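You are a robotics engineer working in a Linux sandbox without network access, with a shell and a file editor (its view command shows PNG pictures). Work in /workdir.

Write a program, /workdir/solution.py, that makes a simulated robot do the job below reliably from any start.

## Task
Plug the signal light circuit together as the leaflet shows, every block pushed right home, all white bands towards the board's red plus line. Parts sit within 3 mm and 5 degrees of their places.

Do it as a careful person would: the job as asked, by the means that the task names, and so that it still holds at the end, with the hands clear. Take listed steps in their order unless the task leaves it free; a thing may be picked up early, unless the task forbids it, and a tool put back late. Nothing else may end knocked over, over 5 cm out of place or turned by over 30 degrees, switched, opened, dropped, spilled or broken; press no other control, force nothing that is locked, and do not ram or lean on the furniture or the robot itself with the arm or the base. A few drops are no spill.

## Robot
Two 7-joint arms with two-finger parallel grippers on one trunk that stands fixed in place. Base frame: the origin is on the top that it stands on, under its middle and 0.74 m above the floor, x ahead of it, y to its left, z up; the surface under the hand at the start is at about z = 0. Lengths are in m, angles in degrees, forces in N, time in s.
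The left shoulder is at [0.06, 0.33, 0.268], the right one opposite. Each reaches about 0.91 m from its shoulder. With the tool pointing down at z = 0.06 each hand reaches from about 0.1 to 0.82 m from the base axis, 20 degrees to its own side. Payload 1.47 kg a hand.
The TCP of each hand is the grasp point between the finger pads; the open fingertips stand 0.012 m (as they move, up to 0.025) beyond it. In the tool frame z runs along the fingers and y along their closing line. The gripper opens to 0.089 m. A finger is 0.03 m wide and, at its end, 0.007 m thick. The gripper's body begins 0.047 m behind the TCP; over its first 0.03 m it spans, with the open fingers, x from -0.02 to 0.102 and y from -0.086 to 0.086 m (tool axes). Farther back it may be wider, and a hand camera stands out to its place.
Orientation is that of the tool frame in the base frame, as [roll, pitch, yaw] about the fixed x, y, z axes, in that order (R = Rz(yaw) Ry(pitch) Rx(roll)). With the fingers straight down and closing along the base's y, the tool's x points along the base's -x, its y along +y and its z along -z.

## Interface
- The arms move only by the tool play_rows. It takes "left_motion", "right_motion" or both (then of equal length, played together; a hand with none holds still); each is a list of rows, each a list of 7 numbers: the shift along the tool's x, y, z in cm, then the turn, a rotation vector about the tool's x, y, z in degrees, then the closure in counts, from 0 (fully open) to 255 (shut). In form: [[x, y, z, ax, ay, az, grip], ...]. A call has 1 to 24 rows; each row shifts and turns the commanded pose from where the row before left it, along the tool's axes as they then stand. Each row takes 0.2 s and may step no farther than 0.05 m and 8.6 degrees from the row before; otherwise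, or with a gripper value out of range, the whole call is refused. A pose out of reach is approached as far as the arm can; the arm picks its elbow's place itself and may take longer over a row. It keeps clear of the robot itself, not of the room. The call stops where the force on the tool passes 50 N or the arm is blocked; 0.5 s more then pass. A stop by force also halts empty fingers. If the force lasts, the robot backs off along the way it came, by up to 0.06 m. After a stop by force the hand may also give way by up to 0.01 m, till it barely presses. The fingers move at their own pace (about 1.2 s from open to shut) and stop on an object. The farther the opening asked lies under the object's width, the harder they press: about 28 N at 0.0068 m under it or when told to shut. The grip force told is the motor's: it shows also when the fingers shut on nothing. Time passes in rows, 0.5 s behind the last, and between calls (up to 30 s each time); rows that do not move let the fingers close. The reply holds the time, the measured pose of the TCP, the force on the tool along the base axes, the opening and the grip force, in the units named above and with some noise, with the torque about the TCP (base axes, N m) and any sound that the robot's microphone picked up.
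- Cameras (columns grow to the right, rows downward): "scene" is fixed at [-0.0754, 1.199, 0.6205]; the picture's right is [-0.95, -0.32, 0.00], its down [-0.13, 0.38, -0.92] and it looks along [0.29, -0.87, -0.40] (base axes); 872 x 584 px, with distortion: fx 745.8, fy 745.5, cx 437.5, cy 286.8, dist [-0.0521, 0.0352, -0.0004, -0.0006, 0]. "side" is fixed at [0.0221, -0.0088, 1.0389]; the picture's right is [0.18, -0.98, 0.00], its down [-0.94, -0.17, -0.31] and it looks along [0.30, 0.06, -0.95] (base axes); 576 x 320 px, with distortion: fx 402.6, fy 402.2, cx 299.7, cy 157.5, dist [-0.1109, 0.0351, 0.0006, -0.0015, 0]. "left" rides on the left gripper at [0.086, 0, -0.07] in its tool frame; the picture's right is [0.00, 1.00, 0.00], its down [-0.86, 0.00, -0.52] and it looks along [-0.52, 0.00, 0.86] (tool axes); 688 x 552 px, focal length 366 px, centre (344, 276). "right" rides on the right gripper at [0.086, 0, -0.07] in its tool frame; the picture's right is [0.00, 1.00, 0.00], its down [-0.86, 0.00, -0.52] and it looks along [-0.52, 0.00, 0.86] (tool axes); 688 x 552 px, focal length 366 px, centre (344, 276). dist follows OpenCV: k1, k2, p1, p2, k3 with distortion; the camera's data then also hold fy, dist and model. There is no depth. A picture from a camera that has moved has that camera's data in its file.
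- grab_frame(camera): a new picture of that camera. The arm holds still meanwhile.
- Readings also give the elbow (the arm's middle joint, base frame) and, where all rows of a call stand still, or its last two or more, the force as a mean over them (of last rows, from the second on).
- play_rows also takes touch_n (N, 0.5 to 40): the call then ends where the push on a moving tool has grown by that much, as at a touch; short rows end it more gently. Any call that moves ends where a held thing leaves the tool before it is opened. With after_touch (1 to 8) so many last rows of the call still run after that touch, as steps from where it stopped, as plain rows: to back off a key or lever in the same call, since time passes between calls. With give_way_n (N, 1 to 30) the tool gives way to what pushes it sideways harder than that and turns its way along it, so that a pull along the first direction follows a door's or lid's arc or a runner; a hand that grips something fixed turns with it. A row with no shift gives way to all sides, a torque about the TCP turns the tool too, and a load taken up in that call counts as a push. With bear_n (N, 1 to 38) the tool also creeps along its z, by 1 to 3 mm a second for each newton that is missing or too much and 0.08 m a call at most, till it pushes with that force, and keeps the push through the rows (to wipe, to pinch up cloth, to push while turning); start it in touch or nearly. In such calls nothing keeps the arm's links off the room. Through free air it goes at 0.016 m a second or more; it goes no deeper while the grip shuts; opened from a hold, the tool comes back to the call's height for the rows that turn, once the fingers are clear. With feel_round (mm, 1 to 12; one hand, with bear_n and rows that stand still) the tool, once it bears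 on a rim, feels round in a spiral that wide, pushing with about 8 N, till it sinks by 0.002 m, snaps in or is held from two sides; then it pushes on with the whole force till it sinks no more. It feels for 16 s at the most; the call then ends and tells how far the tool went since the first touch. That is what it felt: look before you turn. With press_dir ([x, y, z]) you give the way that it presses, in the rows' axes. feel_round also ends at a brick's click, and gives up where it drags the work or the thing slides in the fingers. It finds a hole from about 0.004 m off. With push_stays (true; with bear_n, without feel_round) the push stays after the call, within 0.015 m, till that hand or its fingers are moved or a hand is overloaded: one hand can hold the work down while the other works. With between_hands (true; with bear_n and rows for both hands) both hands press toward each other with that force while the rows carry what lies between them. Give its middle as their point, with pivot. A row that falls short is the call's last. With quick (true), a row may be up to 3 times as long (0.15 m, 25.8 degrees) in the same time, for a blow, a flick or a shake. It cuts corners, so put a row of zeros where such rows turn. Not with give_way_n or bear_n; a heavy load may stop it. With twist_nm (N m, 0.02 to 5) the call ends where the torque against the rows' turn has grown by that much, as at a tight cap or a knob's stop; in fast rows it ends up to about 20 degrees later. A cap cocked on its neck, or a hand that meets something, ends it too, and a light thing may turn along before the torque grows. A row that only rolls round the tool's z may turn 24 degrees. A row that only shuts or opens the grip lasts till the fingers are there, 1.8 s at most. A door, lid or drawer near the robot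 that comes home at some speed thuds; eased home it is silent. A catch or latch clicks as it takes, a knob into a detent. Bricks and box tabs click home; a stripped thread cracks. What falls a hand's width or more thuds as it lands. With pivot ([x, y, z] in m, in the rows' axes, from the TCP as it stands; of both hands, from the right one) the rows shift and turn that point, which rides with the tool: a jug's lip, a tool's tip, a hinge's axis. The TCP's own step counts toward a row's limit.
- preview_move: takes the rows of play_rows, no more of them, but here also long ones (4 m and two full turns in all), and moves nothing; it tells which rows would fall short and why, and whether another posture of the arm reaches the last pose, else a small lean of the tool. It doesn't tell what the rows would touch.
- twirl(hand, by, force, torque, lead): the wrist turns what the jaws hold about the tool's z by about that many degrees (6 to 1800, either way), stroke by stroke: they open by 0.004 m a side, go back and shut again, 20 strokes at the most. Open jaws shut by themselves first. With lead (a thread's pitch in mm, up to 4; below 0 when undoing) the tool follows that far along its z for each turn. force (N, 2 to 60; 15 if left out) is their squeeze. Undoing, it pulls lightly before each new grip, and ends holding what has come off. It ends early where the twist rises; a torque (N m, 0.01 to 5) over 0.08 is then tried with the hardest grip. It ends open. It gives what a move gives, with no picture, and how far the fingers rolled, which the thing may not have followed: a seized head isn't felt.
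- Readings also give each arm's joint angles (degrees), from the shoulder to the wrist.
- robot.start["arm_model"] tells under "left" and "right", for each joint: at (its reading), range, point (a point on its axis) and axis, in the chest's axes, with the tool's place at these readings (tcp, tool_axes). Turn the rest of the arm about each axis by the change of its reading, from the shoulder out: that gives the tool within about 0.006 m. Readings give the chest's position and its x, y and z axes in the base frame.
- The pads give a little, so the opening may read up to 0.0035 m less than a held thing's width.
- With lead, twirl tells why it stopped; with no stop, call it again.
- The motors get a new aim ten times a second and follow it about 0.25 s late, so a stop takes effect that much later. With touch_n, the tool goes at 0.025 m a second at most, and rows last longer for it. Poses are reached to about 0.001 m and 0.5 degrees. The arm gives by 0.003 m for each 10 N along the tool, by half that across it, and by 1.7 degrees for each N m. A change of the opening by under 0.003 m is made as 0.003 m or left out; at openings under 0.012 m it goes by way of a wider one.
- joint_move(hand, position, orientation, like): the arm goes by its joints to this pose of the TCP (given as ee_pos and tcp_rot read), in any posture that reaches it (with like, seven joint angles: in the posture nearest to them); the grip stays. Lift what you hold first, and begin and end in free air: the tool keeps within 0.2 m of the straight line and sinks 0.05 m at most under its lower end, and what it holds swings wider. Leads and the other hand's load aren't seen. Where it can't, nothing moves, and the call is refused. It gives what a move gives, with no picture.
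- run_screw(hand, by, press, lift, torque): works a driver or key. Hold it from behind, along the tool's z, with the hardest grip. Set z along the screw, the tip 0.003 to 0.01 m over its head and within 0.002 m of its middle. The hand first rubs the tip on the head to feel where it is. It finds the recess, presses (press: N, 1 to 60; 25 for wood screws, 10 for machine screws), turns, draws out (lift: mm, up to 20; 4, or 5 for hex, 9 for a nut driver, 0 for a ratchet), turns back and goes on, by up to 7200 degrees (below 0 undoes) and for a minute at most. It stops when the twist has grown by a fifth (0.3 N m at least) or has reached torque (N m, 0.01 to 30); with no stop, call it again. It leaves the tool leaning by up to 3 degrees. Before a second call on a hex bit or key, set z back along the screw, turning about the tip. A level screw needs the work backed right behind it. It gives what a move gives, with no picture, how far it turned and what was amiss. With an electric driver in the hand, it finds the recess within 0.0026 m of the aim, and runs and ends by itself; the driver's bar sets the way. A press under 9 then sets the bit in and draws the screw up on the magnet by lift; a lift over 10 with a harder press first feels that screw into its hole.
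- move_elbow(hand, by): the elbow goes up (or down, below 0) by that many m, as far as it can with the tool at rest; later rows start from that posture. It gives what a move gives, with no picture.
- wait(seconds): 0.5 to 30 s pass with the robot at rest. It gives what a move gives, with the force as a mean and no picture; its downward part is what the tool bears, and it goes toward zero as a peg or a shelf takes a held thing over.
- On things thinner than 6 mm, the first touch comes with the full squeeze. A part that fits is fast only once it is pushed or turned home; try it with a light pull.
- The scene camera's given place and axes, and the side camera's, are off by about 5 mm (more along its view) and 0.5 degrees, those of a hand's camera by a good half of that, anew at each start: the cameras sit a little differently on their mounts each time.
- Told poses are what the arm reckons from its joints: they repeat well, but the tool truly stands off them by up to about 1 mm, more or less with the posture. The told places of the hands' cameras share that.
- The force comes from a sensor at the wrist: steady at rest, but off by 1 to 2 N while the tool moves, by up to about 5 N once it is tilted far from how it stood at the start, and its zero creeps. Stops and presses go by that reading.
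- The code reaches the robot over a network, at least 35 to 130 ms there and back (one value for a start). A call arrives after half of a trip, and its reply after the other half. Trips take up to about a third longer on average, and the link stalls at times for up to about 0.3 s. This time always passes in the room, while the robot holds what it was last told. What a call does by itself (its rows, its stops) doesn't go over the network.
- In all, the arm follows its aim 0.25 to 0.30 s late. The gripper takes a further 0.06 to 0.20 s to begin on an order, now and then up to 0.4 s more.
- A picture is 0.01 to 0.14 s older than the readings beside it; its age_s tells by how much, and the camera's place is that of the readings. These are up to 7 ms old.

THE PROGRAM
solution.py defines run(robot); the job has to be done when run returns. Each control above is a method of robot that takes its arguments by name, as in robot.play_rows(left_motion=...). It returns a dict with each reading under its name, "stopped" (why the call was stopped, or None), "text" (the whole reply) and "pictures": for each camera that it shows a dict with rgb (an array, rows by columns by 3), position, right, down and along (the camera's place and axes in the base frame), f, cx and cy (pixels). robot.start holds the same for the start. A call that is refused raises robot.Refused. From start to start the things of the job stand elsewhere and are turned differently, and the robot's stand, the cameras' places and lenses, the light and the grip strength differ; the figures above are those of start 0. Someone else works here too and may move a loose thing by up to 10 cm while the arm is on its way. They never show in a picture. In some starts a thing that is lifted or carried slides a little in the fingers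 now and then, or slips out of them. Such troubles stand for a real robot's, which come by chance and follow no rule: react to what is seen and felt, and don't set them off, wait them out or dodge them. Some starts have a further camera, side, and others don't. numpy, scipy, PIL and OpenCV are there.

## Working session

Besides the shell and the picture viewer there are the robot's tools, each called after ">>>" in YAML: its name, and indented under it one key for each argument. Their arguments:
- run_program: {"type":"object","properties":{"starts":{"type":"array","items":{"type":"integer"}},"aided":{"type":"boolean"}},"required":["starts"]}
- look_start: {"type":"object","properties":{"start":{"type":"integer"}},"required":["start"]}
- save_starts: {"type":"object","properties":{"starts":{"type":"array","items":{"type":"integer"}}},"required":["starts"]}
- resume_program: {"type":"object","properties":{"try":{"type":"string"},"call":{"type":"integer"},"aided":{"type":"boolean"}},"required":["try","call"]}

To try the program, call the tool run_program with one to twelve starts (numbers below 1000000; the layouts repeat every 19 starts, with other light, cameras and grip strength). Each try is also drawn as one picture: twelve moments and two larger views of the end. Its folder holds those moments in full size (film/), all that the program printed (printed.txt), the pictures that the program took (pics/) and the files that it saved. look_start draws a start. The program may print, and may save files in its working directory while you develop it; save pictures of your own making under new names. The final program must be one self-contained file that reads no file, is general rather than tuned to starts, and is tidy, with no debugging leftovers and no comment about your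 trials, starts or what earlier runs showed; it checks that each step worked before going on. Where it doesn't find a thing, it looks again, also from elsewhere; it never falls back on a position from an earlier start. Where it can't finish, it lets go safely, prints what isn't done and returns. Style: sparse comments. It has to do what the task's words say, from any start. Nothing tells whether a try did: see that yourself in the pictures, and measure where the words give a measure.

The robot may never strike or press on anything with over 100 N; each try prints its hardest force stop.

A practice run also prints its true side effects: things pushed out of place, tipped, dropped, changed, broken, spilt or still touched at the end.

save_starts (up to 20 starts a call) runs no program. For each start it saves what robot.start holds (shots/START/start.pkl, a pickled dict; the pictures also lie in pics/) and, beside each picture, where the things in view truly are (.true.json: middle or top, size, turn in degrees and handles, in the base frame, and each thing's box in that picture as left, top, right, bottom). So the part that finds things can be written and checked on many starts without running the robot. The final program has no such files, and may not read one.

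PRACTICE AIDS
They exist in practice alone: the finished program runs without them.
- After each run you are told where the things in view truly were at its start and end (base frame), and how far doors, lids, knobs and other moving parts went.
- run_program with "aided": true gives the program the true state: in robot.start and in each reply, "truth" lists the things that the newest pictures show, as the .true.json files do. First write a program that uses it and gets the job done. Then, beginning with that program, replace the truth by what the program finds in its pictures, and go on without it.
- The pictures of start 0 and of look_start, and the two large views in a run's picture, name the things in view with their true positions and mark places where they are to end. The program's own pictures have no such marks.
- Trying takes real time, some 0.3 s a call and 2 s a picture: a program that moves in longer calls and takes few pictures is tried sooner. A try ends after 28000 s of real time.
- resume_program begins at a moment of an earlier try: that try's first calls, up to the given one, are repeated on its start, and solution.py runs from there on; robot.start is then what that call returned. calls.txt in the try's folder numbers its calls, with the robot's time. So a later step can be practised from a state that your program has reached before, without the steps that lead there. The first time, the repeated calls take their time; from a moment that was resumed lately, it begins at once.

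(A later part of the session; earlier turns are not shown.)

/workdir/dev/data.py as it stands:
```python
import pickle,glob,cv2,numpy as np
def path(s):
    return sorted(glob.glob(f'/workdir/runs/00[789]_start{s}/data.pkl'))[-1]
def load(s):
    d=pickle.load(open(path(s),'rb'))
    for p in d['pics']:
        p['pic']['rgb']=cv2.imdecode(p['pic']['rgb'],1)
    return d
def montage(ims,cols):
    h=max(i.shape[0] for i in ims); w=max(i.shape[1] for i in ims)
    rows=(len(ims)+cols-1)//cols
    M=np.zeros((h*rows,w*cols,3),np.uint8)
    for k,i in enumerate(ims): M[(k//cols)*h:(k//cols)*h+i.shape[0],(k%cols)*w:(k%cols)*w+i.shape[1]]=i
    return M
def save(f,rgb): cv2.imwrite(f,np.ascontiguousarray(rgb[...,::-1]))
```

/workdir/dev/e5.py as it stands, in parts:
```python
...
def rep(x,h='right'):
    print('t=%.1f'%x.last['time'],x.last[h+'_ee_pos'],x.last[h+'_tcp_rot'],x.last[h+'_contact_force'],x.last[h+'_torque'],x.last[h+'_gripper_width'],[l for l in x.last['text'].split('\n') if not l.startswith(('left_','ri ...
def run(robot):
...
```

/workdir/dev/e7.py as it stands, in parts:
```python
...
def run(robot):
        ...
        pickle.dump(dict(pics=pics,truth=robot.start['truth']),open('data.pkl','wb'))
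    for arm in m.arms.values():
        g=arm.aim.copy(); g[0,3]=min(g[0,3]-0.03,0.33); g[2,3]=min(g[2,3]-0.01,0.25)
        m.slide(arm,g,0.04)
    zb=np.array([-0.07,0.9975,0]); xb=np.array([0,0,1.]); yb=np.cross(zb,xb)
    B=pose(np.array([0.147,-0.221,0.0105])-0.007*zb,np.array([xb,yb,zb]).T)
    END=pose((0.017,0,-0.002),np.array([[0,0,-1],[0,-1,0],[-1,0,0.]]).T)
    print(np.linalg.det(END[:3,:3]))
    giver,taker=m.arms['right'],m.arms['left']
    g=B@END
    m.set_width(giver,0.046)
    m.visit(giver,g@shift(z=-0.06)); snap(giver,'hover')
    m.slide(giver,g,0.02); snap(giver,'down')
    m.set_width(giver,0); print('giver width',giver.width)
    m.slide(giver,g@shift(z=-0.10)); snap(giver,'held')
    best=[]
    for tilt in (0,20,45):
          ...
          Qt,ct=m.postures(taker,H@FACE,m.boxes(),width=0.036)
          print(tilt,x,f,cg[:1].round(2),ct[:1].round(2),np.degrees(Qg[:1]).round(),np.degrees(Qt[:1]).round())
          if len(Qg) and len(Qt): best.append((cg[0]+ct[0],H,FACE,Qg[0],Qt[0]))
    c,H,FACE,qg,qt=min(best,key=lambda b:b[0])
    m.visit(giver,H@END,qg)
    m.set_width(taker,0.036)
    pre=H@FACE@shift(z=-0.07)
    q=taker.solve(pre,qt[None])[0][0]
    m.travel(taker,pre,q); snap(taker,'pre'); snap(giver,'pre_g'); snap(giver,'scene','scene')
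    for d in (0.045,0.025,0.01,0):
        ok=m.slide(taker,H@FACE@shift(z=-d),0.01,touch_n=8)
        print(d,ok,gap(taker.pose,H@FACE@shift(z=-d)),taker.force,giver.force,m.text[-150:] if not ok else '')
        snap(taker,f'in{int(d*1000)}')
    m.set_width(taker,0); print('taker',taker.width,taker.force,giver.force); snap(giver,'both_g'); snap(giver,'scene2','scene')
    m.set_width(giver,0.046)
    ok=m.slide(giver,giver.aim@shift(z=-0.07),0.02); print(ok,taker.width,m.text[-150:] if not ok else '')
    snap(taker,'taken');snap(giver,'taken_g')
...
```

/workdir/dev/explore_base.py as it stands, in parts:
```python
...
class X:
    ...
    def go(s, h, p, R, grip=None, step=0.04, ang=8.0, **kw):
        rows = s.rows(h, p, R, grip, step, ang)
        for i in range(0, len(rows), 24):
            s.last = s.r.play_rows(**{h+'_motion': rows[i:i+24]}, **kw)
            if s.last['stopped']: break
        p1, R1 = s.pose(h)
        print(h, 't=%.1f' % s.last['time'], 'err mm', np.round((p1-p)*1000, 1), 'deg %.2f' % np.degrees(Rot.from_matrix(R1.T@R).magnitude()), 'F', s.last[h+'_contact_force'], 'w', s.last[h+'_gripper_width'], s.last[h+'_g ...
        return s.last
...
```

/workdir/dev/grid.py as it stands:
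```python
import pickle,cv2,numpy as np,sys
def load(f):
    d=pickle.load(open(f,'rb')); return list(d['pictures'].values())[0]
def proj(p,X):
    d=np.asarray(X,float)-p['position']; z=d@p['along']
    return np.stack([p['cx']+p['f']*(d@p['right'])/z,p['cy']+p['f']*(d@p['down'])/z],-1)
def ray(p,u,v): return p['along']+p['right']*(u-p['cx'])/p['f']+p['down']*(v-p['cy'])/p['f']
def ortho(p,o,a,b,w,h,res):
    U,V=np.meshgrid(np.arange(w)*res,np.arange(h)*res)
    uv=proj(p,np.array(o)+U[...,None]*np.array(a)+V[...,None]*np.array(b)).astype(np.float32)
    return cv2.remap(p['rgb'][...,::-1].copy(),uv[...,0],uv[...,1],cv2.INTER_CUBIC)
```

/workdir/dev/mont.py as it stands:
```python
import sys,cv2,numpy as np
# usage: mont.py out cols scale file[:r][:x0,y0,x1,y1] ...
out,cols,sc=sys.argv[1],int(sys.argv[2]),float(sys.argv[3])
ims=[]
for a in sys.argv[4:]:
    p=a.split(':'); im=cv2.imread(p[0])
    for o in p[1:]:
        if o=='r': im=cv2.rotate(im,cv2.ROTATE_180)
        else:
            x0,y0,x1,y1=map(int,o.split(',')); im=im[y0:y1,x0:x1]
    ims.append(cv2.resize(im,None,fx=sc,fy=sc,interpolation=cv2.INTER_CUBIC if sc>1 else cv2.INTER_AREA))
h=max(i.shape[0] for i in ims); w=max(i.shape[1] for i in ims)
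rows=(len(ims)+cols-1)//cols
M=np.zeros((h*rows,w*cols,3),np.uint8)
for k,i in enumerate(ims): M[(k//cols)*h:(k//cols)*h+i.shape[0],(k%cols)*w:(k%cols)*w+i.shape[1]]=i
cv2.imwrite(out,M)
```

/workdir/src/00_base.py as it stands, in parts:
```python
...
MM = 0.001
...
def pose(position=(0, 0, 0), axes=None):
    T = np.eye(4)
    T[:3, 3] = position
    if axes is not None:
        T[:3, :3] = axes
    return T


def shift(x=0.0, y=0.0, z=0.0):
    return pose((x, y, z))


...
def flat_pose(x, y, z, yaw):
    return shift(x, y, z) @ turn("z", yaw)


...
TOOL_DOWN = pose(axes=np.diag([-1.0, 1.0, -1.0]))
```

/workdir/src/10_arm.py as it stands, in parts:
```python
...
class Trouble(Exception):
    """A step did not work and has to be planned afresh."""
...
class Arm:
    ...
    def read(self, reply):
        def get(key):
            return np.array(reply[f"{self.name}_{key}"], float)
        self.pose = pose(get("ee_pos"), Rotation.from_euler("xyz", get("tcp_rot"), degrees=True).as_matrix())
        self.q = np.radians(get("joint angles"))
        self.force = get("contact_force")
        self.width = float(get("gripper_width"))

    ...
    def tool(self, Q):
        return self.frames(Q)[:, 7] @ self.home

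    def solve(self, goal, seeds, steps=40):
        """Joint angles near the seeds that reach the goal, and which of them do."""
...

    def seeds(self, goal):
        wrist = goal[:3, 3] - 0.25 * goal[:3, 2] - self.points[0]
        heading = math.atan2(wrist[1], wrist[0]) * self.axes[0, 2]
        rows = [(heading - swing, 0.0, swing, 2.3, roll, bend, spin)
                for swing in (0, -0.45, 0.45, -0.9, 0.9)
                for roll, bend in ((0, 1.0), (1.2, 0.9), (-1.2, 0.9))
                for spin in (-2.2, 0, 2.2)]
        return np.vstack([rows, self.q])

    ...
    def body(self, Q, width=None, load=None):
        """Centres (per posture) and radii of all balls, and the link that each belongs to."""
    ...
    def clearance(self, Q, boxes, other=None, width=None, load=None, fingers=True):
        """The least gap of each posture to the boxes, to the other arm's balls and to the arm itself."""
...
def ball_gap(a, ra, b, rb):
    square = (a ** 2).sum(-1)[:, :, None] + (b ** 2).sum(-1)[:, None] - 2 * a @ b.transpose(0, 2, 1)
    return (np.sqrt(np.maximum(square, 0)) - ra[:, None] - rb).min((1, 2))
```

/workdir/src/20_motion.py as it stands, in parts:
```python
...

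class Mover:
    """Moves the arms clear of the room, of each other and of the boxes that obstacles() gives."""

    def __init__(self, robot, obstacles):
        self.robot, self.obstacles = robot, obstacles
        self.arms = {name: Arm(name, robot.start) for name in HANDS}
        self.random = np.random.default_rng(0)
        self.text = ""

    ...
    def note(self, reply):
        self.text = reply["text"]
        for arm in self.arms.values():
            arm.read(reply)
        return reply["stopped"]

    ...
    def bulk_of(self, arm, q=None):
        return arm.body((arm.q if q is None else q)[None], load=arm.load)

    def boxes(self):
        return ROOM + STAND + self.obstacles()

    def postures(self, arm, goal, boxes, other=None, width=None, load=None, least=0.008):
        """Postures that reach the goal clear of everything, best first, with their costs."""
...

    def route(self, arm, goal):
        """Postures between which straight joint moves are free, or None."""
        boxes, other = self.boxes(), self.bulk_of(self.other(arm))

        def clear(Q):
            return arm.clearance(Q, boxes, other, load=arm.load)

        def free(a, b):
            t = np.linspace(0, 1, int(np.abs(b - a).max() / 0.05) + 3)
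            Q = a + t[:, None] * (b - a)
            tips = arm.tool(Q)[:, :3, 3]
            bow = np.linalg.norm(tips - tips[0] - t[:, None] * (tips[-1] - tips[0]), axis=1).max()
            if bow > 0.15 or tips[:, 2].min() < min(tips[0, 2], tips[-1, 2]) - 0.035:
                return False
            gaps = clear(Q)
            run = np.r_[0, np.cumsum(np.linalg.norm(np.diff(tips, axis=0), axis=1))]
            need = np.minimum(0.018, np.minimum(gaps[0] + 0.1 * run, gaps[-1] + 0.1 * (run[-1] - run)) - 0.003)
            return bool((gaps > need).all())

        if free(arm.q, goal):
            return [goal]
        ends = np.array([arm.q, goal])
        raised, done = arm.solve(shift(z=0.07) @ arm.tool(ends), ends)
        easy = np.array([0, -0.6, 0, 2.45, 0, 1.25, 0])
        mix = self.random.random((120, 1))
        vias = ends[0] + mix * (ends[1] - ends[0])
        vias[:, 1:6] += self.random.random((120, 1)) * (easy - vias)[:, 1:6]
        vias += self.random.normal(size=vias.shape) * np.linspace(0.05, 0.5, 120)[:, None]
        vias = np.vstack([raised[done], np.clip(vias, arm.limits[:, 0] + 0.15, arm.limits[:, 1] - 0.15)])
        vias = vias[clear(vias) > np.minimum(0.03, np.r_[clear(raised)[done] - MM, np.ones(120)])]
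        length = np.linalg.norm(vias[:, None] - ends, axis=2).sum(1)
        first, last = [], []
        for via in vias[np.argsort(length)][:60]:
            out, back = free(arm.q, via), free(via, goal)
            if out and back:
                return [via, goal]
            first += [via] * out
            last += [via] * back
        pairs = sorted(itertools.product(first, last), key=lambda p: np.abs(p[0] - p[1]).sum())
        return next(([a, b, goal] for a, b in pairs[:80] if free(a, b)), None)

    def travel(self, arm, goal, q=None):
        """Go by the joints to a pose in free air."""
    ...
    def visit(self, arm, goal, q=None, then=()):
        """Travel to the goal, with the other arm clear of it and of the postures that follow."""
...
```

>>> run_program:
  starts: [3]
  aided: true

```text
start 3: the program crashed; ended at 4 s after 3 calls; force stops 0; side effects: none; picture: runs/010_start3/film.png
truly, at the start (base frame, m): plug-in board middle [0.335, -0.03, 0.014], turned -90.0 degrees; battery block middle [0.228, -0.282, 0.01], turned 94.0 degrees; fuse block middle [0.351, 0.248, 0.029], turned -95.0 degrees; link block middle [0.34, -0.293, 0.029], turned -89.0 degrees; green button block middle [0.165, 0.267, 0.011], turned 39.0 degrees; resistor block middle [0.404, 0.179, 0.029], turned -95.0 degrees; green light block middle [0.396, -0.228, 0.033], turned -89.0 degrees; red button block middle [0.398, -0.292, 0.029], turned -89.0 degrees; resistor block middle [0.147, -0.221, 0.011], turned 94.0 degrees; red light block middle [0.22, 0.171, 0.011], turned 105.0 degrees; yellow button block middle [0.338, -0.229, 0.029], turned -89.0 degrees; resistor block middle [0.346, 0.184, 0.029], turned -95.0 degrees; yellow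 light block middle [0.409, 0.243, 0.033], turned 85.0 degrees; blue block rack middle [0.339, -0.261, 0.011], turned -89.0 degrees; signal circuit leaflet middle [0.598, -0.046, 0.133], turned -90.0 degrees; black block rack middle [0.349, 0.216, 0.011], turned -95.0 degrees
truly, at the end (base frame, m): plug-in board middle [0.335, -0.03, 0.014], turned -90.0 degrees; battery block middle [0.228, -0.282, 0.01], turned 94.0 degrees; fuse block middle [0.351, 0.248, 0.029], turned -95.0 degrees; link block middle [0.34, -0.293, 0.029], turned -89.0 degrees; green button block middle [0.165, 0.267, 0.011], turned 39.0 degrees; resistor block middle [0.404, 0.179, 0.029], turned -95.0 degrees; green light block middle [0.396, -0.228, 0.033], turned -89.0 degrees; red button block middle [0.398, -0.292, 0.029], turned -89.0 degrees; resistor block middle [0.147, -0.221, 0.011], turned 94.0 degrees; red light block middle [0.22, 0.171, 0.011], turned 105.0 degrees; yellow button block middle [0.338, -0.229, 0.029], turned -89.0 degrees; resistor block middle [0.346, 0.184, 0.029], turned -95.0 degrees; yellow light block middle [0.409, 0.243, 0.033], turned 85.0 degrees; blue block rack middle [0.339, -0.261, 0.011], turned -89.0 degrees; black block rack middle [0.349, 0.216, 0.011], turned -95.0 degrees; signal circuit leaflet middle [0.598, -0.046, 0.133], turned -90.0 degrees
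1.0
Traceback (most recent call last):
  File "solution.py", line 469, in run
    m.visit(giver,g@shift(z=-0.06)); snap(giver,'hover')
    ~~~~~~~^^^^^^^^^^^^^^^^^^^^^^^^
  File "solution.py", line 439, in visit
    raise Trouble(f"the {arm.name} arm cannot get there")
<run_path>.Trouble: the right arm cannot get there
```

```bash
cd /workdir && cat > dev/lib.py <<'EOF'
import glob,pickle,numpy as np,sys
def build(parts=None):
    ns={}
    for f in sorted(glob.glob('/workdir/src/*.py')):
        if parts and not any(p in f for p in parts): continue
        exec(compile(open(f).read(),f,'exec'),ns)
    return ns
class Fake:
    class Refused(Exception): pass
    def __init__(s,start): s.start=pickle.load(open(f'/workdir/shots/{start}/start.pkl','rb'))
EOF
cat > /tmp/t.py <<'EOF'
import sys; sys.path.insert(0,'/workdir/dev')
from lib import *
globals().update(build())
m=Mover(Fake(3),lambda:[])
arm=m.arms['right']
print(np.degrees(arm.limits).round())
print('right arm: count of 8 yaws reachable at z=.0275 and .09')
ys=np.arange(-0.45,0.46,0.05)
print('     ',' '.join('%5.2f'%y for y in ys))
for x in np.arange(0.10,0.5,0.04):
    row=[]
    for y in ys:
        n=''
        for yaw in range(0,360,90):
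            ok=all(len(m.postures(arm,flat_pose(x,y,z,yaw)@TOOL_DOWN,m.boxes()[1:],width=0.046)[0]) for z in (0.0275,0.09))
            n+='x' if ok else '.'
        row.append(n)
    print('%5.2f'%x,' '.join('%5s'%n for n in row))
EOF
python /tmp/t.py
```

```text
[[-175.  175.]
 [-116.  118.]
 [-175.  175.]
 [  -3.  181.]
 [-175.  175.]
 [ -95.  178.]
 [-175.  175.]]
right arm: count of 8 yaws reachable at z=.0275 and .09
      -0.45 -0.40 -0.35 -0.30 -0.25 -0.20 -0.15 -0.10 -0.05 -0.00  0.05  0.10  0.15  0.20  0.25  0.30  0.35  0.40  0.45
 0.10  ....  ....  ....  ....  ....  ....  ....  ....  ....  ....  ....  ....  x.xx  xxxx  xxxx  xxxx  xxxx  ....  ....
 0.14  .xx.  ....  ....  ....  x..x  ...x  .xx.  xxxx  ....  ....  ....  xxxx  xxxx  xxxx  xxxx  xxxx  xxxx  ....  ....
 0.18  ..xx  .x..  ....  ....  ..xx  x.xx  xxxx  xxxx  .xxx  .xxx  .xxx  xxxx  xxxx  xxxx  xxxx  xxxx  xxxx  ....  ....
 0.22  xxxx  ....  ....  .x..  ...x  xxxx  xxxx  xxxx  xxxx  xxxx  xxxx  xxxx  xxxx  xxxx  xxxx  xxxx  xxxx  ....  ....
 0.26  xxxx  xxxx  .x.x  .x.x  xxxx  xxxx  xxxx  xxxx  xxxx  xxxx  xxxx  xxxx  xxxx  xxxx  xxxx  xxxx  xxxx  ....  ....
 0.30  xxxx  xxxx  xxxx  xxxx  xxxx  xxxx  xxxx  xxxx  xxxx  xxxx  xxxx  xxxx  xxxx  xxxx  xxxx  xxxx  xxxx  ....  ....
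 0.34  xxxx  xxxx  xxxx  xxxx  xxxx  xxxx  xxxx  xxxx  xxxx  xxxx  xxxx  xxxx  xxxx  xxxx  xxxx  xxxx  ....  ....  ....
 0.38  xxxx  xxxx  xxxx  xxxx  xxxx  xxxx  xxxx  xxxx  xxxx  xxxx  xxxx  xxxx  xxxx  xxxx  xxxx  xxxx  ....  ....  ....
 0.42  xxxx  xxxx  xxxx  xxxx  xxxx  xxxx  xxxx  xxxx  xxxx  xxxx  xxxx  xxxx  xxxx  xxxx  xxxx  ....  ....  ....  ....
 0.46  xxxx  xxxx  xxxx  xxxx  xxxx  xxxx  xxxx  xxxx  xxxx  xxxx  xxxx  xxxx  xxxx  xxxx  xxxx  ....  ....  ....  ....
```

```bash
cd /workdir && sed -i "s/giver,taker=m.arms\['right'\],m.arms\['left'\]/giver,taker=m.arms['left'],m.arms['right']/" dev/e7.py && python - <<'EOF'
s=open('/workdir/dev/e7.py').read()
s=s.replace("m.travel(taker,pre,q);","m.visit(taker,shift(0.3,-0.3,0.25)@TOOL_DOWN); m.travel(taker,pre,q);")
open('/workdir/dev/e7.py','w').write(s)
EOF
cat src/00_base.py src/10_arm.py src/20_motion.py dev/e7.py > solution.py
```

```text
(no output)
```

>>> run_program:
  starts: [3]
  aided: true

```text
start 3: the program crashed; ended at 4 s after 3 calls; force stops 0; side effects: none; picture: runs/011_start3/film.png
truly, at the start (base frame, m): plug-in board middle [0.335, -0.03, 0.014], turned -90.0 degrees; battery block middle [0.228, -0.282, 0.01], turned 94.0 degrees; fuse block middle [0.351, 0.248, 0.029], turned -95.0 degrees; link block middle [0.34, -0.293, 0.029], turned -89.0 degrees; green button block middle [0.165, 0.267, 0.011], turned 39.0 degrees; resistor block middle [0.404, 0.179, 0.029], turned -95.0 degrees; green light block middle [0.396, -0.228, 0.033], turned -89.0 degrees; red button block middle [0.398, -0.292, 0.029], turned -89.0 degrees; resistor block middle [0.147, -0.221, 0.011], turned 94.0 degrees; red light block middle [0.22, 0.171, 0.011], turned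 105.0 degrees; yellow button block middle [0.338, -0.229, 0.029], turned -89.0 degrees; resistor block middle [0.346, 0.184, 0.029], turned -95.0 degrees; yellow light block middle [0.409, 0.243, 0.033], turned 85.0 degrees; blue block rack middle [0.339, -0.261, 0.011], turned -89.0 degrees; signal circuit leaflet middle [0.598, -0.046, 0.133], turned -90.0 degrees; black block rack middle [0.349, 0.216, 0.011], turned -95.0 degrees
truly, at the end (base frame, m): plug-in board middle [0.335, -0.03, 0.014], turned -90.0 degrees; battery block middle [0.228, -0.282, 0.01], turned 94.0 degrees; fuse block middle [0.351, 0.248, 0.029], turned -95.0 degrees; link block middle [0.34, -0.293, 0.029], turned -89.0 degrees; green button block middle [0.165, 0.267, 0.011], turned 39.0 degrees; resistor block middle [0.404, 0.179, 0.029], turned -95.0 degrees; green light block middle [0.396, -0.228, 0.033], turned -89.0 degrees; red button block middle [0.398, -0.292, 0.029], turned -89.0 degrees; resistor block middle [0.147, -0.221, 0.011], turned 94.0 degrees; red light block middle [0.22, 0.171, 0.011], turned 105.0 degrees; yellow button block middle [0.338, -0.229, 0.029], turned -89.0 degrees; resistor block middle [0.346, 0.184, 0.029], turned -95.0 degrees; yellow light block middle [0.409, 0.243, 0.033], turned 85.0 degrees; blue block rack middle [0.339, -0.261, 0.011], turned -89.0 degrees; black block rack middle [0.349, 0.216, 0.011], turned -95.0 degrees; signal circuit leaflet middle [0.598, -0.046, 0.133], turned -90.0 degrees
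1.0
Traceback (most recent call last):
  File "solution.py", line 469, in run
    m.visit(giver,g@shift(z=-0.06)); snap(giver,'hover')
    ~~~~~~~^^^^^^^^^^^^^^^^^^^^^^^^
  File "solution.py", line 441, in visit
    self.make_room(arm, [q, *then])
    ~~~~~~~~~~~~~~^^^^^^^^^^^^^^^^^
  File "solution.py", line 432, in make_room
    self.travel(other, other.tool(q[None])[0], q)
    ~~~~~~~~~~~^^^^^^^^^^^^^^^^^^^^^^^^^^^^^^^^^^
  File "solution.py", line 399, in travel
    raise Trouble(f"no way for the {arm.name} arm")
<run_path>.Trouble: no way for the right arm
```

```bash
cd /workdir && cat > dev/lib.py <<'EOF'
import glob,pickle,numpy as np,sys,json
def build(parts=None):
    ns={}
    for f in sorted(glob.glob('/workdir/src/*.py')):
        if parts and not any(p in f for p in parts): continue
        exec(compile(open(f).read(),f,'exec'),ns)
    return ns
class Fake:
    """kinematic stand-in"""
    class Refused(Exception): pass
    def __init__(s,start,ns=None):
        s.start=pickle.load(open(f'/workdir/shots/{start}/start.pkl','rb'))
        s.start['truth']=json.load(open(f'/workdir/shots/{start}/pics/000_scene.true.json'))['things']
        s.ns=ns; s.log=[]; s.t=0
        if ns: s.arms={h:ns['Arm'](h,s.start) for h in ('left','right')}
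    def reply(s,text=''):
        from scipy.spatial.transform import Rotation as R
        r=dict(stopped=None,text=text,time=s.t)
        for h,a in s.arms.items():
            r[h+'_ee_pos']=a.pose[:3,3]; r[h+'_tcp_rot']=R.from_matrix(a.pose[:3,:3]).as_euler('xyz',degrees=True)
            r[h+'_joint angles']=np.degrees(a.q); r[h+'_contact_force']=np.zeros(3); r[h+'_gripper_width']=a.width
        return r
    def joint_move(s,hand,position,orientation,like):
        from scipy.spatial.transform import Rotation as R
        a=s.arms[hand]; s.t+=1.5+np.abs(np.radians(like)-a.q).max()*0.8; a.q=np.radians(like); a.pose=s.ns['pose'](position,R.from_euler('xyz',orientation,degrees=True).as_matrix())
        s.log.append((hand,'joint',np.round(like))); return s.reply()
    def play_rows(s,left_motion=None,right_motion=None,**o):
        text=''
        for h,rows in (('left',left_motion),('right',right_motion)):
            if rows is None: continue
            a=s.arms[h]
            for r in rows:
                a.pose=a.pose@s.ns['twist'](np.r_[np.array(r[:3])/100,np.radians(r[3:6])])
                Q,ok=a.solve(a.pose,a.q[None]); a.q=Q[0]; a.width=max(0.021,0.0893-0.000352*r[6])
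                if not ok[0]: text='short'
            s.t+=0.5+0.2*len(rows); s.log.append((h,'rows',len(rows)))
        return s.reply(text)
    def grab_frame(s,camera): return dict(pictures={camera:dict(rgb=np.zeros((4,4,3),np.uint8))},truth=s.start['truth'])
EOF
cat > /tmp/t.py <<'EOF'
import sys,os; sys.path.insert(0,'/workdir/dev'); os.chdir('/tmp')
from lib import *
ns=build(); exec(open('/workdir/dev/e7.py').read(),ns); globals().update(ns)
r=Fake(3,ns)
try: run(r)
except Exception as e:
    import traceback; traceback.print_exc()
    tb=sys.exc_info()[2]
    while tb:
        L=tb.tb_frame.f_locals
        if 'rests' in L: print(np.degrees(L['rests']).round(),L['gaps'],np.degrees(L['other'].q).round())
        tb=tb.tb_next
print(r.log)
EOF
python /tmp/t.py 2>&1 | tail -22
```

```text
Traceback (most recent call last):
  File "/tmp/t.py", line 5, in <module>
    try: run(r)
         ~~~^^^
  File "<string>", line 25, in run
  File "/workdir/src/20_motion.py", line 166, in visit
    self.make_room(arm, [q, *then])
    ~~~~~~~~~~~~~~^^^^^^^^^^^^^^^^^
  File "/workdir/src/20_motion.py", line 157, in make_room
    self.travel(other, other.tool(q[None])[0], q)
    ~~~~~~~~~~~^^^^^^^^^^^^^^^^^^^^^^^^^^^^^^^^^^
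  File "/workdir/src/20_motion.py", line 124, in travel
    raise Trouble(f"no way for the {arm.name} arm")
Trouble: no way for the right arm
1.0
[[ -15.  -55.    0.  150.    0.   85. -129.]
 [ -45.  -50.    0.  155.    0.   75. -129.]
 [-160.   -5.    0.  130.    0.   55. -129.]] [-0.03155438 -0.05531608  0.03387968] [  73.  -46.  -37.  143.  -27.   78. -129.]
[('left', 'rows', 3), ('right', 'rows', 3), ('left', 'rows', 1)]
```

```bash
cd /workdir && python - <<'EOF'
s=open('src/20_motion.py').read()
a=s.index('    def route(self, arm, goal):')
s=s[:a]+'''    def route(self, arm, goal):
        """Postures between which straight joint moves are free, or None."""
        boxes, other = self.boxes(), self.bulk_of(self.other(arm))

        def clear(Q):
            return arm.clearance(Q, boxes, other, load=arm.load)

        def free(a, b):
            Q = np.linspace(a, b, int(np.abs(b - a).max() / 0.05) + 3)
            gaps = clear(Q)
            run = np.r_[0, np.cumsum(np.linalg.norm(np.diff(arm.tool(Q)[:, :3, 3], axis=0), axis=1))]
            need = np.minimum(0.018, np.minimum(gaps[0] + 0.1 * run, gaps[-1] + 0.1 * (run[-1] - run)) - 0.003)
            return bool((gaps > need).all())

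        if free(arm.q, goal):
            return [goal]
        ends = np.array([arm.q, goal])
        raised, done = arm.solve(shift(z=0.07) @ arm.tool(ends), ends)
        mix = self.random.random((150, 1))
        vias = ends[0] + mix * (ends[1] - ends[0])
        vias[:, 1:6] += self.random.random((150, 1)) * (FOLDED - vias)[:, 1:6]
        vias += self.random.normal(size=vias.shape) * np.linspace(0.05, 0.5, 150)[:, None]
        vias = np.vstack([raised[done], arm.within(vias)])
        vias = vias[clear(vias) > np.minimum(0.03, np.r_[clear(raised)[done] - MM, np.ones(150)])]
        length = np.linalg.norm(vias[:, None] - ends, axis=2).sum(1)
        first, last = [], []
        for via in vias[np.argsort(length)][:70]:
            out, back = free(arm.q, via), free(via, goal)
            if out and back:
                return [via, goal]
            first += [via] * out
            last += [via] * back
        pairs = sorted(itertools.product(first, last), key=lambda p: np.abs(p[0] - p[1]).sum())
        return next(([a, b, goal] for a, b in pairs[:100] if free(a, b)), None)

    def travel(self, arm, goal, q):
        """Go by the joints to a pose in free air. Returns whether there was a way."""
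        way = self.route(arm, q)
        for _ in range(10):
            if way is None:
                break
            end = arm.leg(way[0])
            arrived = end is q
            if not self.swing(arm, goal if arrived else arm.tool(end[None])[0], end):
                break
            if arrived:
                return True
            if np.abs(arm.q - end).max() > 0.06:
                way = self.route(arm, q)
            elif end is way[0]:
                way = way[1:]
        return False

    def swing(self, arm, goal, q):
        try:
            stopped = self.note(self.robot.joint_move(
                hand=arm.name, position=goal[:3, 3].tolist(), like=np.degrees(q).tolist(),
                orientation=Rotation.from_matrix(goal[:3, :3]).as_euler("xyz", degrees=True).tolist()))
        except self.robot.Refused:
            return False
        arm.aim = arm.pose if stopped else goal
        if stopped:
            raise Trouble(f"the {arm.name} arm was stopped on its way")
        return True

    def make_room(self, arm, Q, wanted=0.05):
        """Fold the other arm back, by as little as will do, out of the way of these postures."""
        other = self.other(arm)
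        centres, radii, links = arm.body(np.array(Q), load=arm.load)
        centres, radii = centres[:, links > 0].reshape(1, -1, 3), np.tile(radii[links > 0], len(Q))

        def room(P):
            theirs, sizes, parts = other.body(P, load=other.load)
            return ball_gap(theirs[:, parts > 1], sizes[parts > 1], centres, radii)

        if room(other.q[None])[0] > wanted:
            return
        rests = np.radians(self.random.uniform((-70, -75, -25, 75, -10, 45, 0), (45, -20, 25, 155, 10, 110, 0), (300, 7)))
        rests[:, 6] = other.q[6]
        rests = other.within(rests)
        rests = rests[other.clearance(rests, self.boxes(), self.bulk_of(arm), load=other.load) > 0.03]
        cost = np.linalg.norm(rests - other.q, axis=1) + 60 * np.maximum(0, wanted + 0.04 - room(rests))
        for q in rests[np.argsort(cost)[:4]]:
            if self.travel(other, other.tool(q[None])[0], q):
                return

    def visit(self, arm, goal, q=None, then=()):
        """Travel to the goal, with the other arm clear of it and of the postures that follow."""
        options = [] if q is None else [q]
        options += list(self.postures(arm, goal, self.boxes(), self.foot_of(self.other(arm)), load=arm.load)[0][:3])
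        for q in options:
            self.make_room(arm, [q, *then])
            if self.travel(arm, goal, q):
                return
            self.make_room(arm, np.linspace(arm.q, q, 5), 0.08)
            if self.travel(arm, goal, q):
                return
        raise Trouble(f"the {arm.name} arm found no way")
'''
s=s.replace('''    def boxes(self):''','''    def foot_of(self, arm):
        return arm.balls[None, arm.links == 0, :3], arm.balls[arm.links == 0, 3]

    def boxes(self):''')
s=s.replace('''class Mover:''','''FOLDED = np.array([0, -0.6, 0, 2.45, 0, 1.25, 0])


class Mover:''')
open('src/20_motion.py','w').write(s)
s=open('src/10_arm.py').read()
s=s.replace('''    def seeds(self, goal):''','''    def within(self, Q):
        return np.clip(Q, self.limits[:, 0] + 0.15, self.limits[:, 1] - 0.15)

    def leg(self, q):
        """As much of the straight joint move to q as keeps the tool near a straight line."""
        t = np.linspace(0, 1, 15)[:, None]
        for share in (1, 0.6, 0.45, 0.3):
            end = q if share == 1 else self.q + share * (q - self.q)
            tips = self.tool(self.q + t * (end - self.q))[:, :3, 3]
            bow = np.linalg.norm(tips - tips[0] - t * (tips[-1] - tips[0]), axis=1).max()
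            if bow < 0.15 and tips[:, 2].min() > min(tips[0, 2], tips[-1, 2]) - 0.035:
                break
        return end

    def seeds(self, goal):''')
open('src/10_arm.py','w').write(s)
s=open('dev/e7.py').read()
s=s.replace("m.visit(taker,shift(0.3,-0.3,0.25)@TOOL_DOWN); m.travel(taker,pre,q);","print(m.travel(taker,pre,q));")
open('dev/e7.py','w').write(s)
EOF
time python /tmp/t.py 2>&1 | grep -v "^{" | tail -32
```

```text
1.0
giver width 0.021
0 0.26 0 [0.79] [0.12] [[ 23. -17.  -2. 172. 109.  81.  24.]] [[ 59. -17.   0. 131.   0.  66.  59.]]
0 0.26 180 [0.79] [0.04] [[ 23. -17.  -2. 172. 109.  81.  24.]] [[  59.  -17.    0.  131.    0.   66. -121.]]
0 0.32 0 [0.56] [0.1] [[ 18.  -6.  -2. 161. 105.  83.  24.]] [[ 52. -10.   0. 124.   0.  66.  52.]]
0 0.32 180 [0.56] [0.03] [[ 18.  -6.  -2. 161. 105.  83.  24.]] [[  52.  -10.   -0.  124.   -0.   66. -128.]]
20 0.26 0 [0.69] [0.16] [[ 45. -36.  -9. 169.  98.  46.  48.]] [[ 56. -31.  -3. 148.  14.  48.  45.]]
20 0.26 180 [0.69] [0.1] [[ 45. -36.  -9. 169.  98.  46.  48.]] [[  53.  -31.   -1.  148.   16.   48. -136.]]
20 0.32 0 [0.49] [0.13] [[ 36. -22.  -9. 159.  94.  55.  45.]] [[ 46. -22.  -1. 140.  18.  49.  34.]]
20 0.32 180 [0.49] [0.07] [[ 36. -22.  -9. 159.  94.  55.  45.]] [[  46.  -22.   -1.  140.   18.   49. -146.]]
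45 0.26 0 [0.31] [0.33] [[ 56. -39.  -7. 163.  53.  30.  98.]] [[ 54. -42.  -7. 164.  49.  32.  11.]]
45 0.26 180 [0.31] [0.51] [[ 56. -39.  -7. 163.  53.  30.  98.]] [[  57.  -42.  -10.  164.   47.   31. -168.]]
45 0.32 0 [0.25] [0.27] [[ 45. -27.  -6. 154.  58.  37.  86.]] [[ 46. -29.  -8. 154.  55.  38.  -2.]]
45 0.32 180 [0.25] [0.5] [[ 45. -27.  -6. 154.  58.  37.  86.]] [[  74.  -36.  -35.  157.   31.   27. -165.]]
True
0.045 True (np.float64(6.938893903907228e-18), 1.0620248604472146e-14) [0. 0. 0.] [0. 0. 0.] 
0.025 True (np.float64(5.551115123125783e-17), 1.0620248604472146e-14) [0. 0. 0.] [0. 0. 0.] 
0.01 True (np.float64(2.797157557069881e-17), 1.0620248604472146e-14) [0. 0. 0.] [0. 0. 0.] 
0 True (np.float64(2.797157557069881e-17), 1.0620248604472146e-14) [0. 0. 0.] [0. 0. 0.] 
taker 0.021 [0. 0. 0.] [0. 0. 0.]
True 0.021 
[[ 0.    -1.     0.     0.32 ]
 [ 0.707  0.    -0.707  0.   ]
 [ 0.707  0.     0.707  0.22 ]
 [ 0.     0.     0.     1.   ]]
[('left', 'rows', 3), ('right', 'rows', 3), ('left', 'rows', 1), ('right', 'joint', array([  65.,  -42.,   -6.,  129.,   -7.,   82., -124.])), ('right', 'joint', array([  35.,  -29.,   18.,   84.,   -4.,   96., -129.])), ('left', 'joint', array([ 81.,  28.,   0., 104.,  -0.,  49.,  -5.])), ('left', 'rows', 3), ('left', 'rows', 1), ('left', 'rows', 4), ('left', 'joint', array([ 45., -27.,  -6., 154.,  58.,  37.,  86.])), ('right', 'rows', 1), ('right', 'joint', array([ 43., -41.,  -2., 144.,  34.,  64., -27.])), ('right', 'joint', array([ 39., -40., -11., 153.,  43.,  50.,   5.])), ('right', 'rows', 3), ('right', 'rows', 3), ('right', 'rows', 2), ('right', 'rows', 2), ('right', 'rows', 1), ('left', 'rows', 1), ('left', 'rows', 4)]
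real	0m0.850s
user	0m0.946s
sys	0m0.064s
```

```bash
cd /workdir && cat src/00_base.py src/10_arm.py src/20_motion.py dev/e7.py > solution.py
```

```text
(no output)
```

>>> run_program:
  starts: [3]
  aided: true

```text
start 3: the program ran to its end; ended at 33 s after 34 calls; force stops 0; side effects: signal resistor1 is still touched; picture: runs/012_start3/film.png
truly, at the start (base frame, m): plug-in board middle [0.335, -0.03, 0.014], turned -90.0 degrees; battery block middle [0.228, -0.282, 0.01], turned 94.0 degrees; fuse block middle [0.351, 0.248, 0.029], turned -95.0 degrees; link block middle [0.34, -0.293, 0.029], turned -89.0 degrees; green button block middle [0.165, 0.267, 0.011], turned 39.0 degrees; resistor block middle [0.404, 0.179, 0.029], turned -95.0 degrees; green light block middle [0.396, -0.228, 0.033], turned -89.0 degrees; red button block middle [0.398, -0.292, 0.029], turned -89.0 degrees; resistor block middle [0.147, -0.221, 0.011], turned 94.0 degrees; red light block middle [0.22, 0.171, 0.011], turned 105.0 degrees; yellow button block middle [0.338, -0.229, 0.029], turned -89.0 degrees; resistor block middle [0.346, 0.184, 0.029], turned -95.0 degrees; yellow light block middle [0.409, 0.243, 0.033], turned 85.0 degrees; blue block rack middle [0.339, -0.261, 0.011], turned -89.0 degrees; signal circuit leaflet middle [0.598, -0.046, 0.133], turned -90.0 degrees; black block rack middle [0.349, 0.216, 0.011], turned -95.0 degrees
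truly, at the end (base frame, m): plug-in board middle [0.335, -0.03, 0.014], turned -90.0 degrees; battery block middle [0.228, -0.282, 0.01], turned 94.0 degrees; fuse block middle [0.351, 0.248, 0.029], turned -95.0 degrees; link block middle [0.34, -0.293, 0.029], turned -89.0 degrees; green button block middle [0.165, 0.267, 0.011], turned 39.0 degrees; resistor block middle [0.404, 0.179, 0.029], turned -95.0 degrees; green light block middle [0.396, -0.228, 0.033], turned -89.0 degrees; red button block middle [0.398, -0.292, 0.029], turned -89.0 degrees; resistor block middle [0.32, -0.004, 0.224], turned 90.0 degrees; red light block middle [0.22, 0.171, 0.011], turned 105.0 degrees; yellow button block middle [0.338, -0.229, 0.029], turned -89.0 degrees; resistor block middle [0.346, 0.184, 0.029], turned -95.0 degrees; yellow light block middle [0.409, 0.243, 0.033], turned 85.0 degrees; black block rack middle [0.349, 0.216, 0.011], turned -95.0 degrees; signal circuit leaflet middle [0.598, -0.046, 0.133], turned -90.0 degrees; blue block rack middle [0.339, -0.261, 0.011], turned -89.0 degrees
1.0
giver width 0.0359
0 0.26 0 [0.79] [0.12] [[ 23. -17.  -2. 172. 109.  81.  24.]] [[ 59. -17.   0. 131.   0.  66.  59.]]
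0 0.26 180 [0.79] [0.04] [[ 23. -17.  -2. 172. 109.  81.  24.]] [[  59.  -17.    0.  131.    0.   66. -121.]]
0 0.32 0 [0.56] [0.1] [[ 18.  -6.  -2. 161. 105.  83.  24.]] [[ 52. -10.   0. 124.   0.  66.  52.]]
0 0.32 180 [0.56] [0.03] [[ 18.  -6.  -2. 161. 105.  83.  24.]] [[  52.  -10.   -0.  124.   -0.   66. -128.]]
20 0.26 0 [0.69] [0.16] [[ 41. -36.  -6. 169.  98.  48.  48.]] [[ 56. -31.  -3. 148.  14.  48.  45.]]
20 0.26 180 [0.69] [0.1] [[ 41. -36.  -6. 169.  98.  48.  48.]] [[  53.  -31.   -1.  148.   16.   48. -136.]]
20 0.32 0 [0.5] [0.13] [[ 36. -22.  -9. 159.  94.  55.  45.]] [[ 46. -22.  -1. 140.  18.  49.  34.]]
20 0.32 180 [0.5] [0.07] [[ 36. -22.  -9. 159.  94.  55.  45.]] [[  47.  -22.   -2.  140.   18.   49. -145.]]
45 0.26 0 [0.31] [0.33] [[ 56. -39.  -7. 163.  53.  30.  98.]] [[ 54. -42.  -7. 164.  49.  32.  11.]]
45 0.26 180 [0.31] [0.51] [[ 56. -39.  -7. 163.  53.  30.  98.]] [[  57.  -42.  -10.  164.   47.   31. -168.]]
45 0.32 0 [0.25] [0.27] [[ 46. -27.  -6. 154.  58.  36.  86.]] [[ 46. -29.  -8. 154.  55.  38.  -2.]]
45 0.32 180 [0.25] [0.5] [[ 46. -27.  -6. 154.  58.  36.  86.]] [[  74.  -36.  -35.  157.   31.   27. -165.]]
True
0.045 True (np.float64(0.0005810372950348639), 0.24502017006510507) [-0.3 -0.1 -0.5] [-0.3  0.8  0. ] 
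0.025 True (np.float64(0.00039593040990242424), 0.24502017006510507) [-0.1  0.  -0.4] [-0.2  0.6  0. ] 
0.01 True (np.float64(0.0007102859066893742), 0.17325543476925678) [-0.3  0.1 -0.3] [-0.4  0.4  0.1] 
0 True (np.float64(0.0003001238717429562), 0.17325543476925678) [-0.2 -0.2 -0.4] [-0.3  0.5  0.1] 
taker 0.0208 [-0.3  0.6  0.1] [-0.2  0.2 -0.3]
True 0.0208 
{'name': 'resistor block', 'centre': [0.404, 0.179, 0.029], 'size': [0.021, 0.036, 0.044], 'yaw': -95.0, 'tilt': 0, 'foot_top_z': [0.007, 0.051]}
{'name': 'resistor block', 'centre': [0.32, -0.004, 0.224], 'size': [0.021, 0.036, 0.044], 'yaw': 90.0, 'tilt': 45, 'foot_top_z': [0.201, 0.247]}
{'name': 'resistor block', 'centre': [0.346, 0.184, 0.029], 'size': [0.021, 0.036, 0.044], 'yaw': -95.0, 'tilt': 0, 'foot_top_z': [0.007, 0.051]}
[[ 0.    -1.     0.     0.32 ]
 [ 0.707  0.    -0.707  0.   ]
 [ 0.707  0.     0.707  0.22 ]
 [ 0.     0.     0.     1.   ]]
```

```bash
cd /workdir && R=runs/012_start3 && python dev/mont.py /tmp/a.png 3 0.8 $R/hover.png $R/down.png $R/held.png $R/pre.png $R/in25.png $R/in0.png $R/taken.png $R/taken_g.png $R/scene2.png:150,0,838,552
```

```text
(no output)
```

View /tmp/a.png

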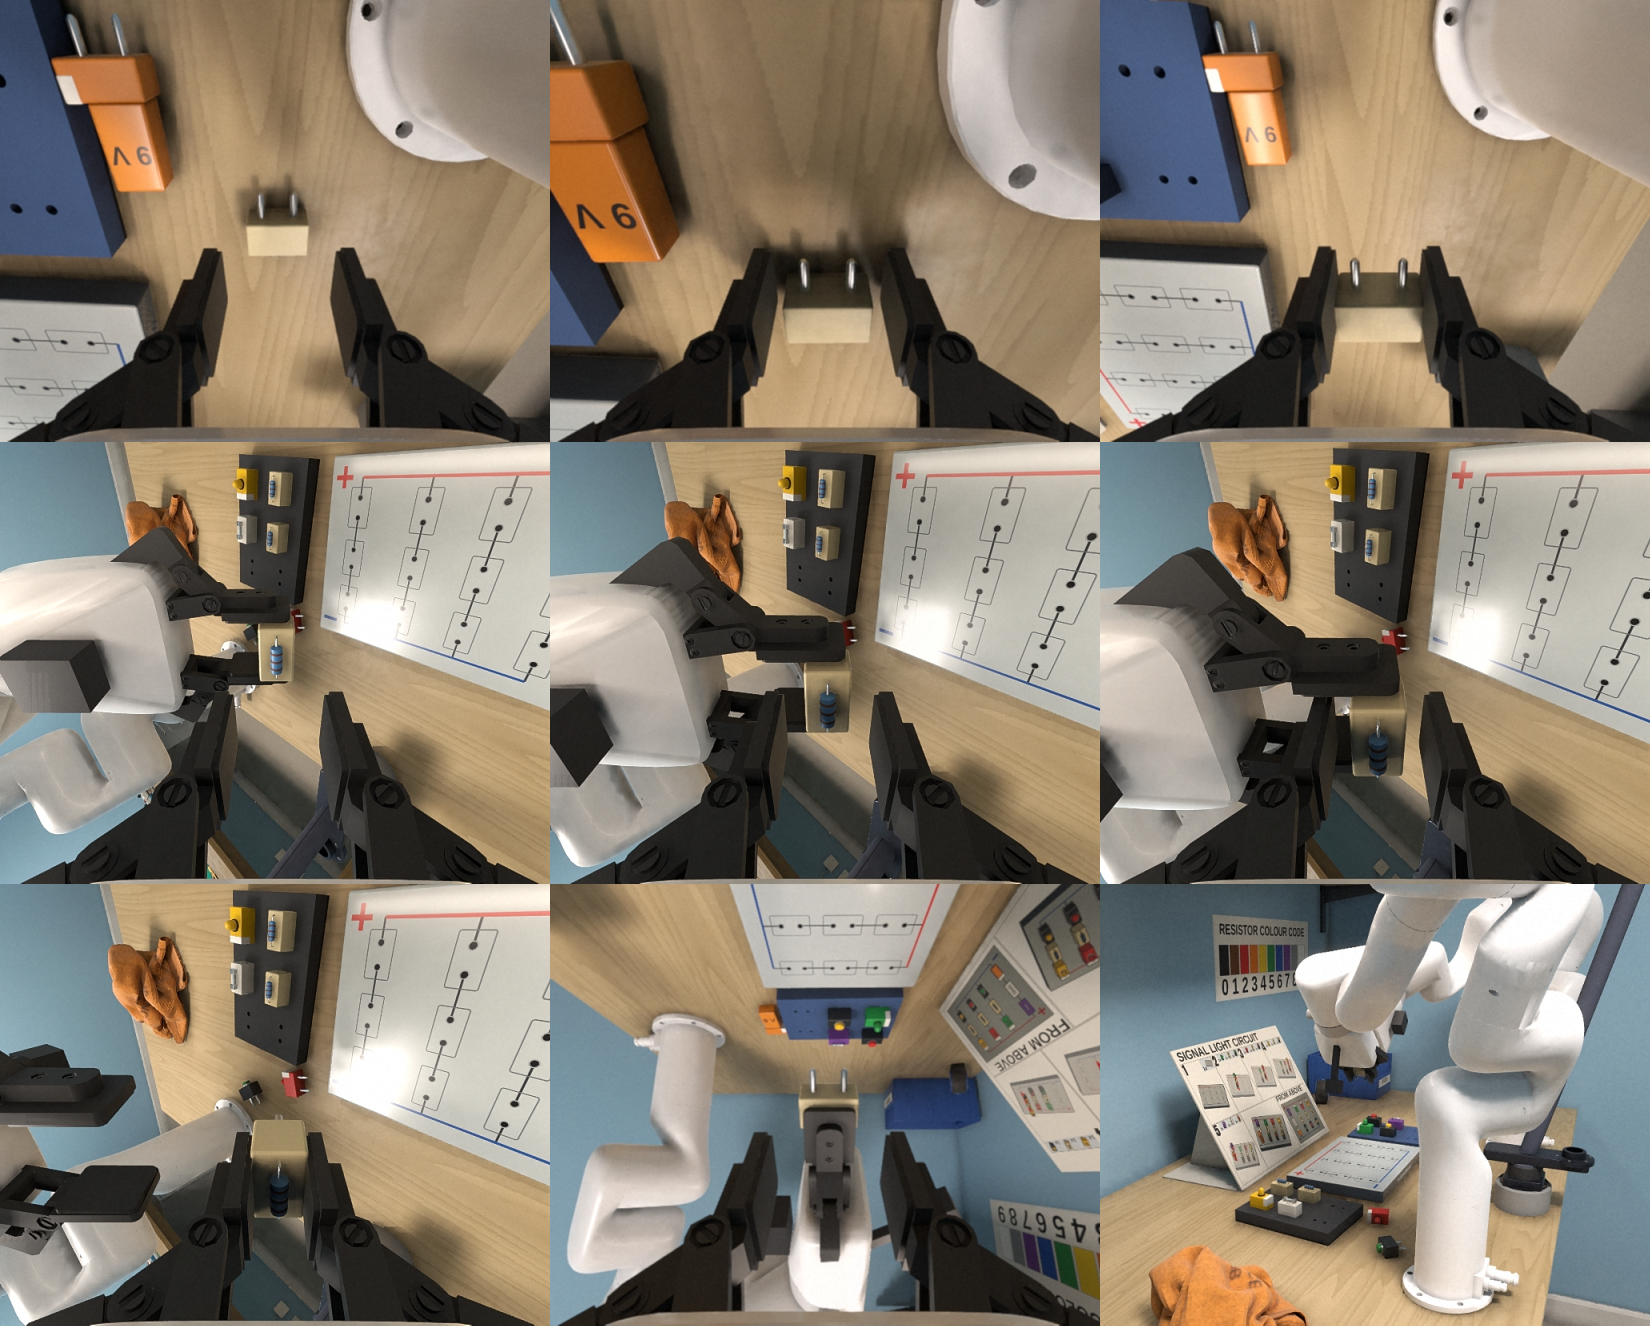

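```bash
cd /workdir/dev && cat > /tmp/t.py <<'EOF'
import sys; sys.path.insert(0,'/workdir/dev')
from data import *
from grid import proj
best={}
for s in range(19):
    d=load(s)
    for t in d['truth']:
        if 'block' not in t['name'] or 'rack' in t['name']: continue
        c=np.array(t['centre']); ly=t['tilt']>45
        for p in d['pics']:
            P=p['pic']; v=c-P['position']; uv=proj(P,c)
            if not(40<uv[0]<650 and 40<uv[1]<310): continue
            off=np.hypot(*v[:2])/abs(v[2])
            best.setdefault((t['name'],ly),[]).append((off,s,P,c,t))
ims=[]
for ly in (True,False):
  for k in sorted(best):
    if k[1]!=ly: continue
    if ly or 'yellow' not in k[0]:
      for off,s,P,c,t in sorted(best[k],key=lambda b:b[0])[:2 if ly else 1]:
        a=np.radians(t['yaw']); u=np.array([np.cos(a),np.sin(a),0]); v=np.array([np.sin(a),-np.cos(a),0])
        n=270; res=0.09/n
        U,V=np.meshgrid((np.arange(n)-n/2)*res,(np.arange(n)-n/2)*res)
        o=c.copy(); o[2]=0.0105 if ly else 0.044
        uv=proj(P,o+U[...,None]*u+V[...,None]*v).astype(np.float32)
        im=cv2.remap(P['rgb'],uv[...,0],uv[...,1],cv2.INTER_CUBIC)
        for i in range(15,n,30): im[:6,i]=255; im[i,:6]=255
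        cv2.putText(im,f'{s} {off:.2f}',(10,262),0,0.5,(255,255,255))
        ims.append(im)
save('/tmp/a.png',montage(ims,7))
EOF
python /tmp/t.py
```

```text
(no output)
```

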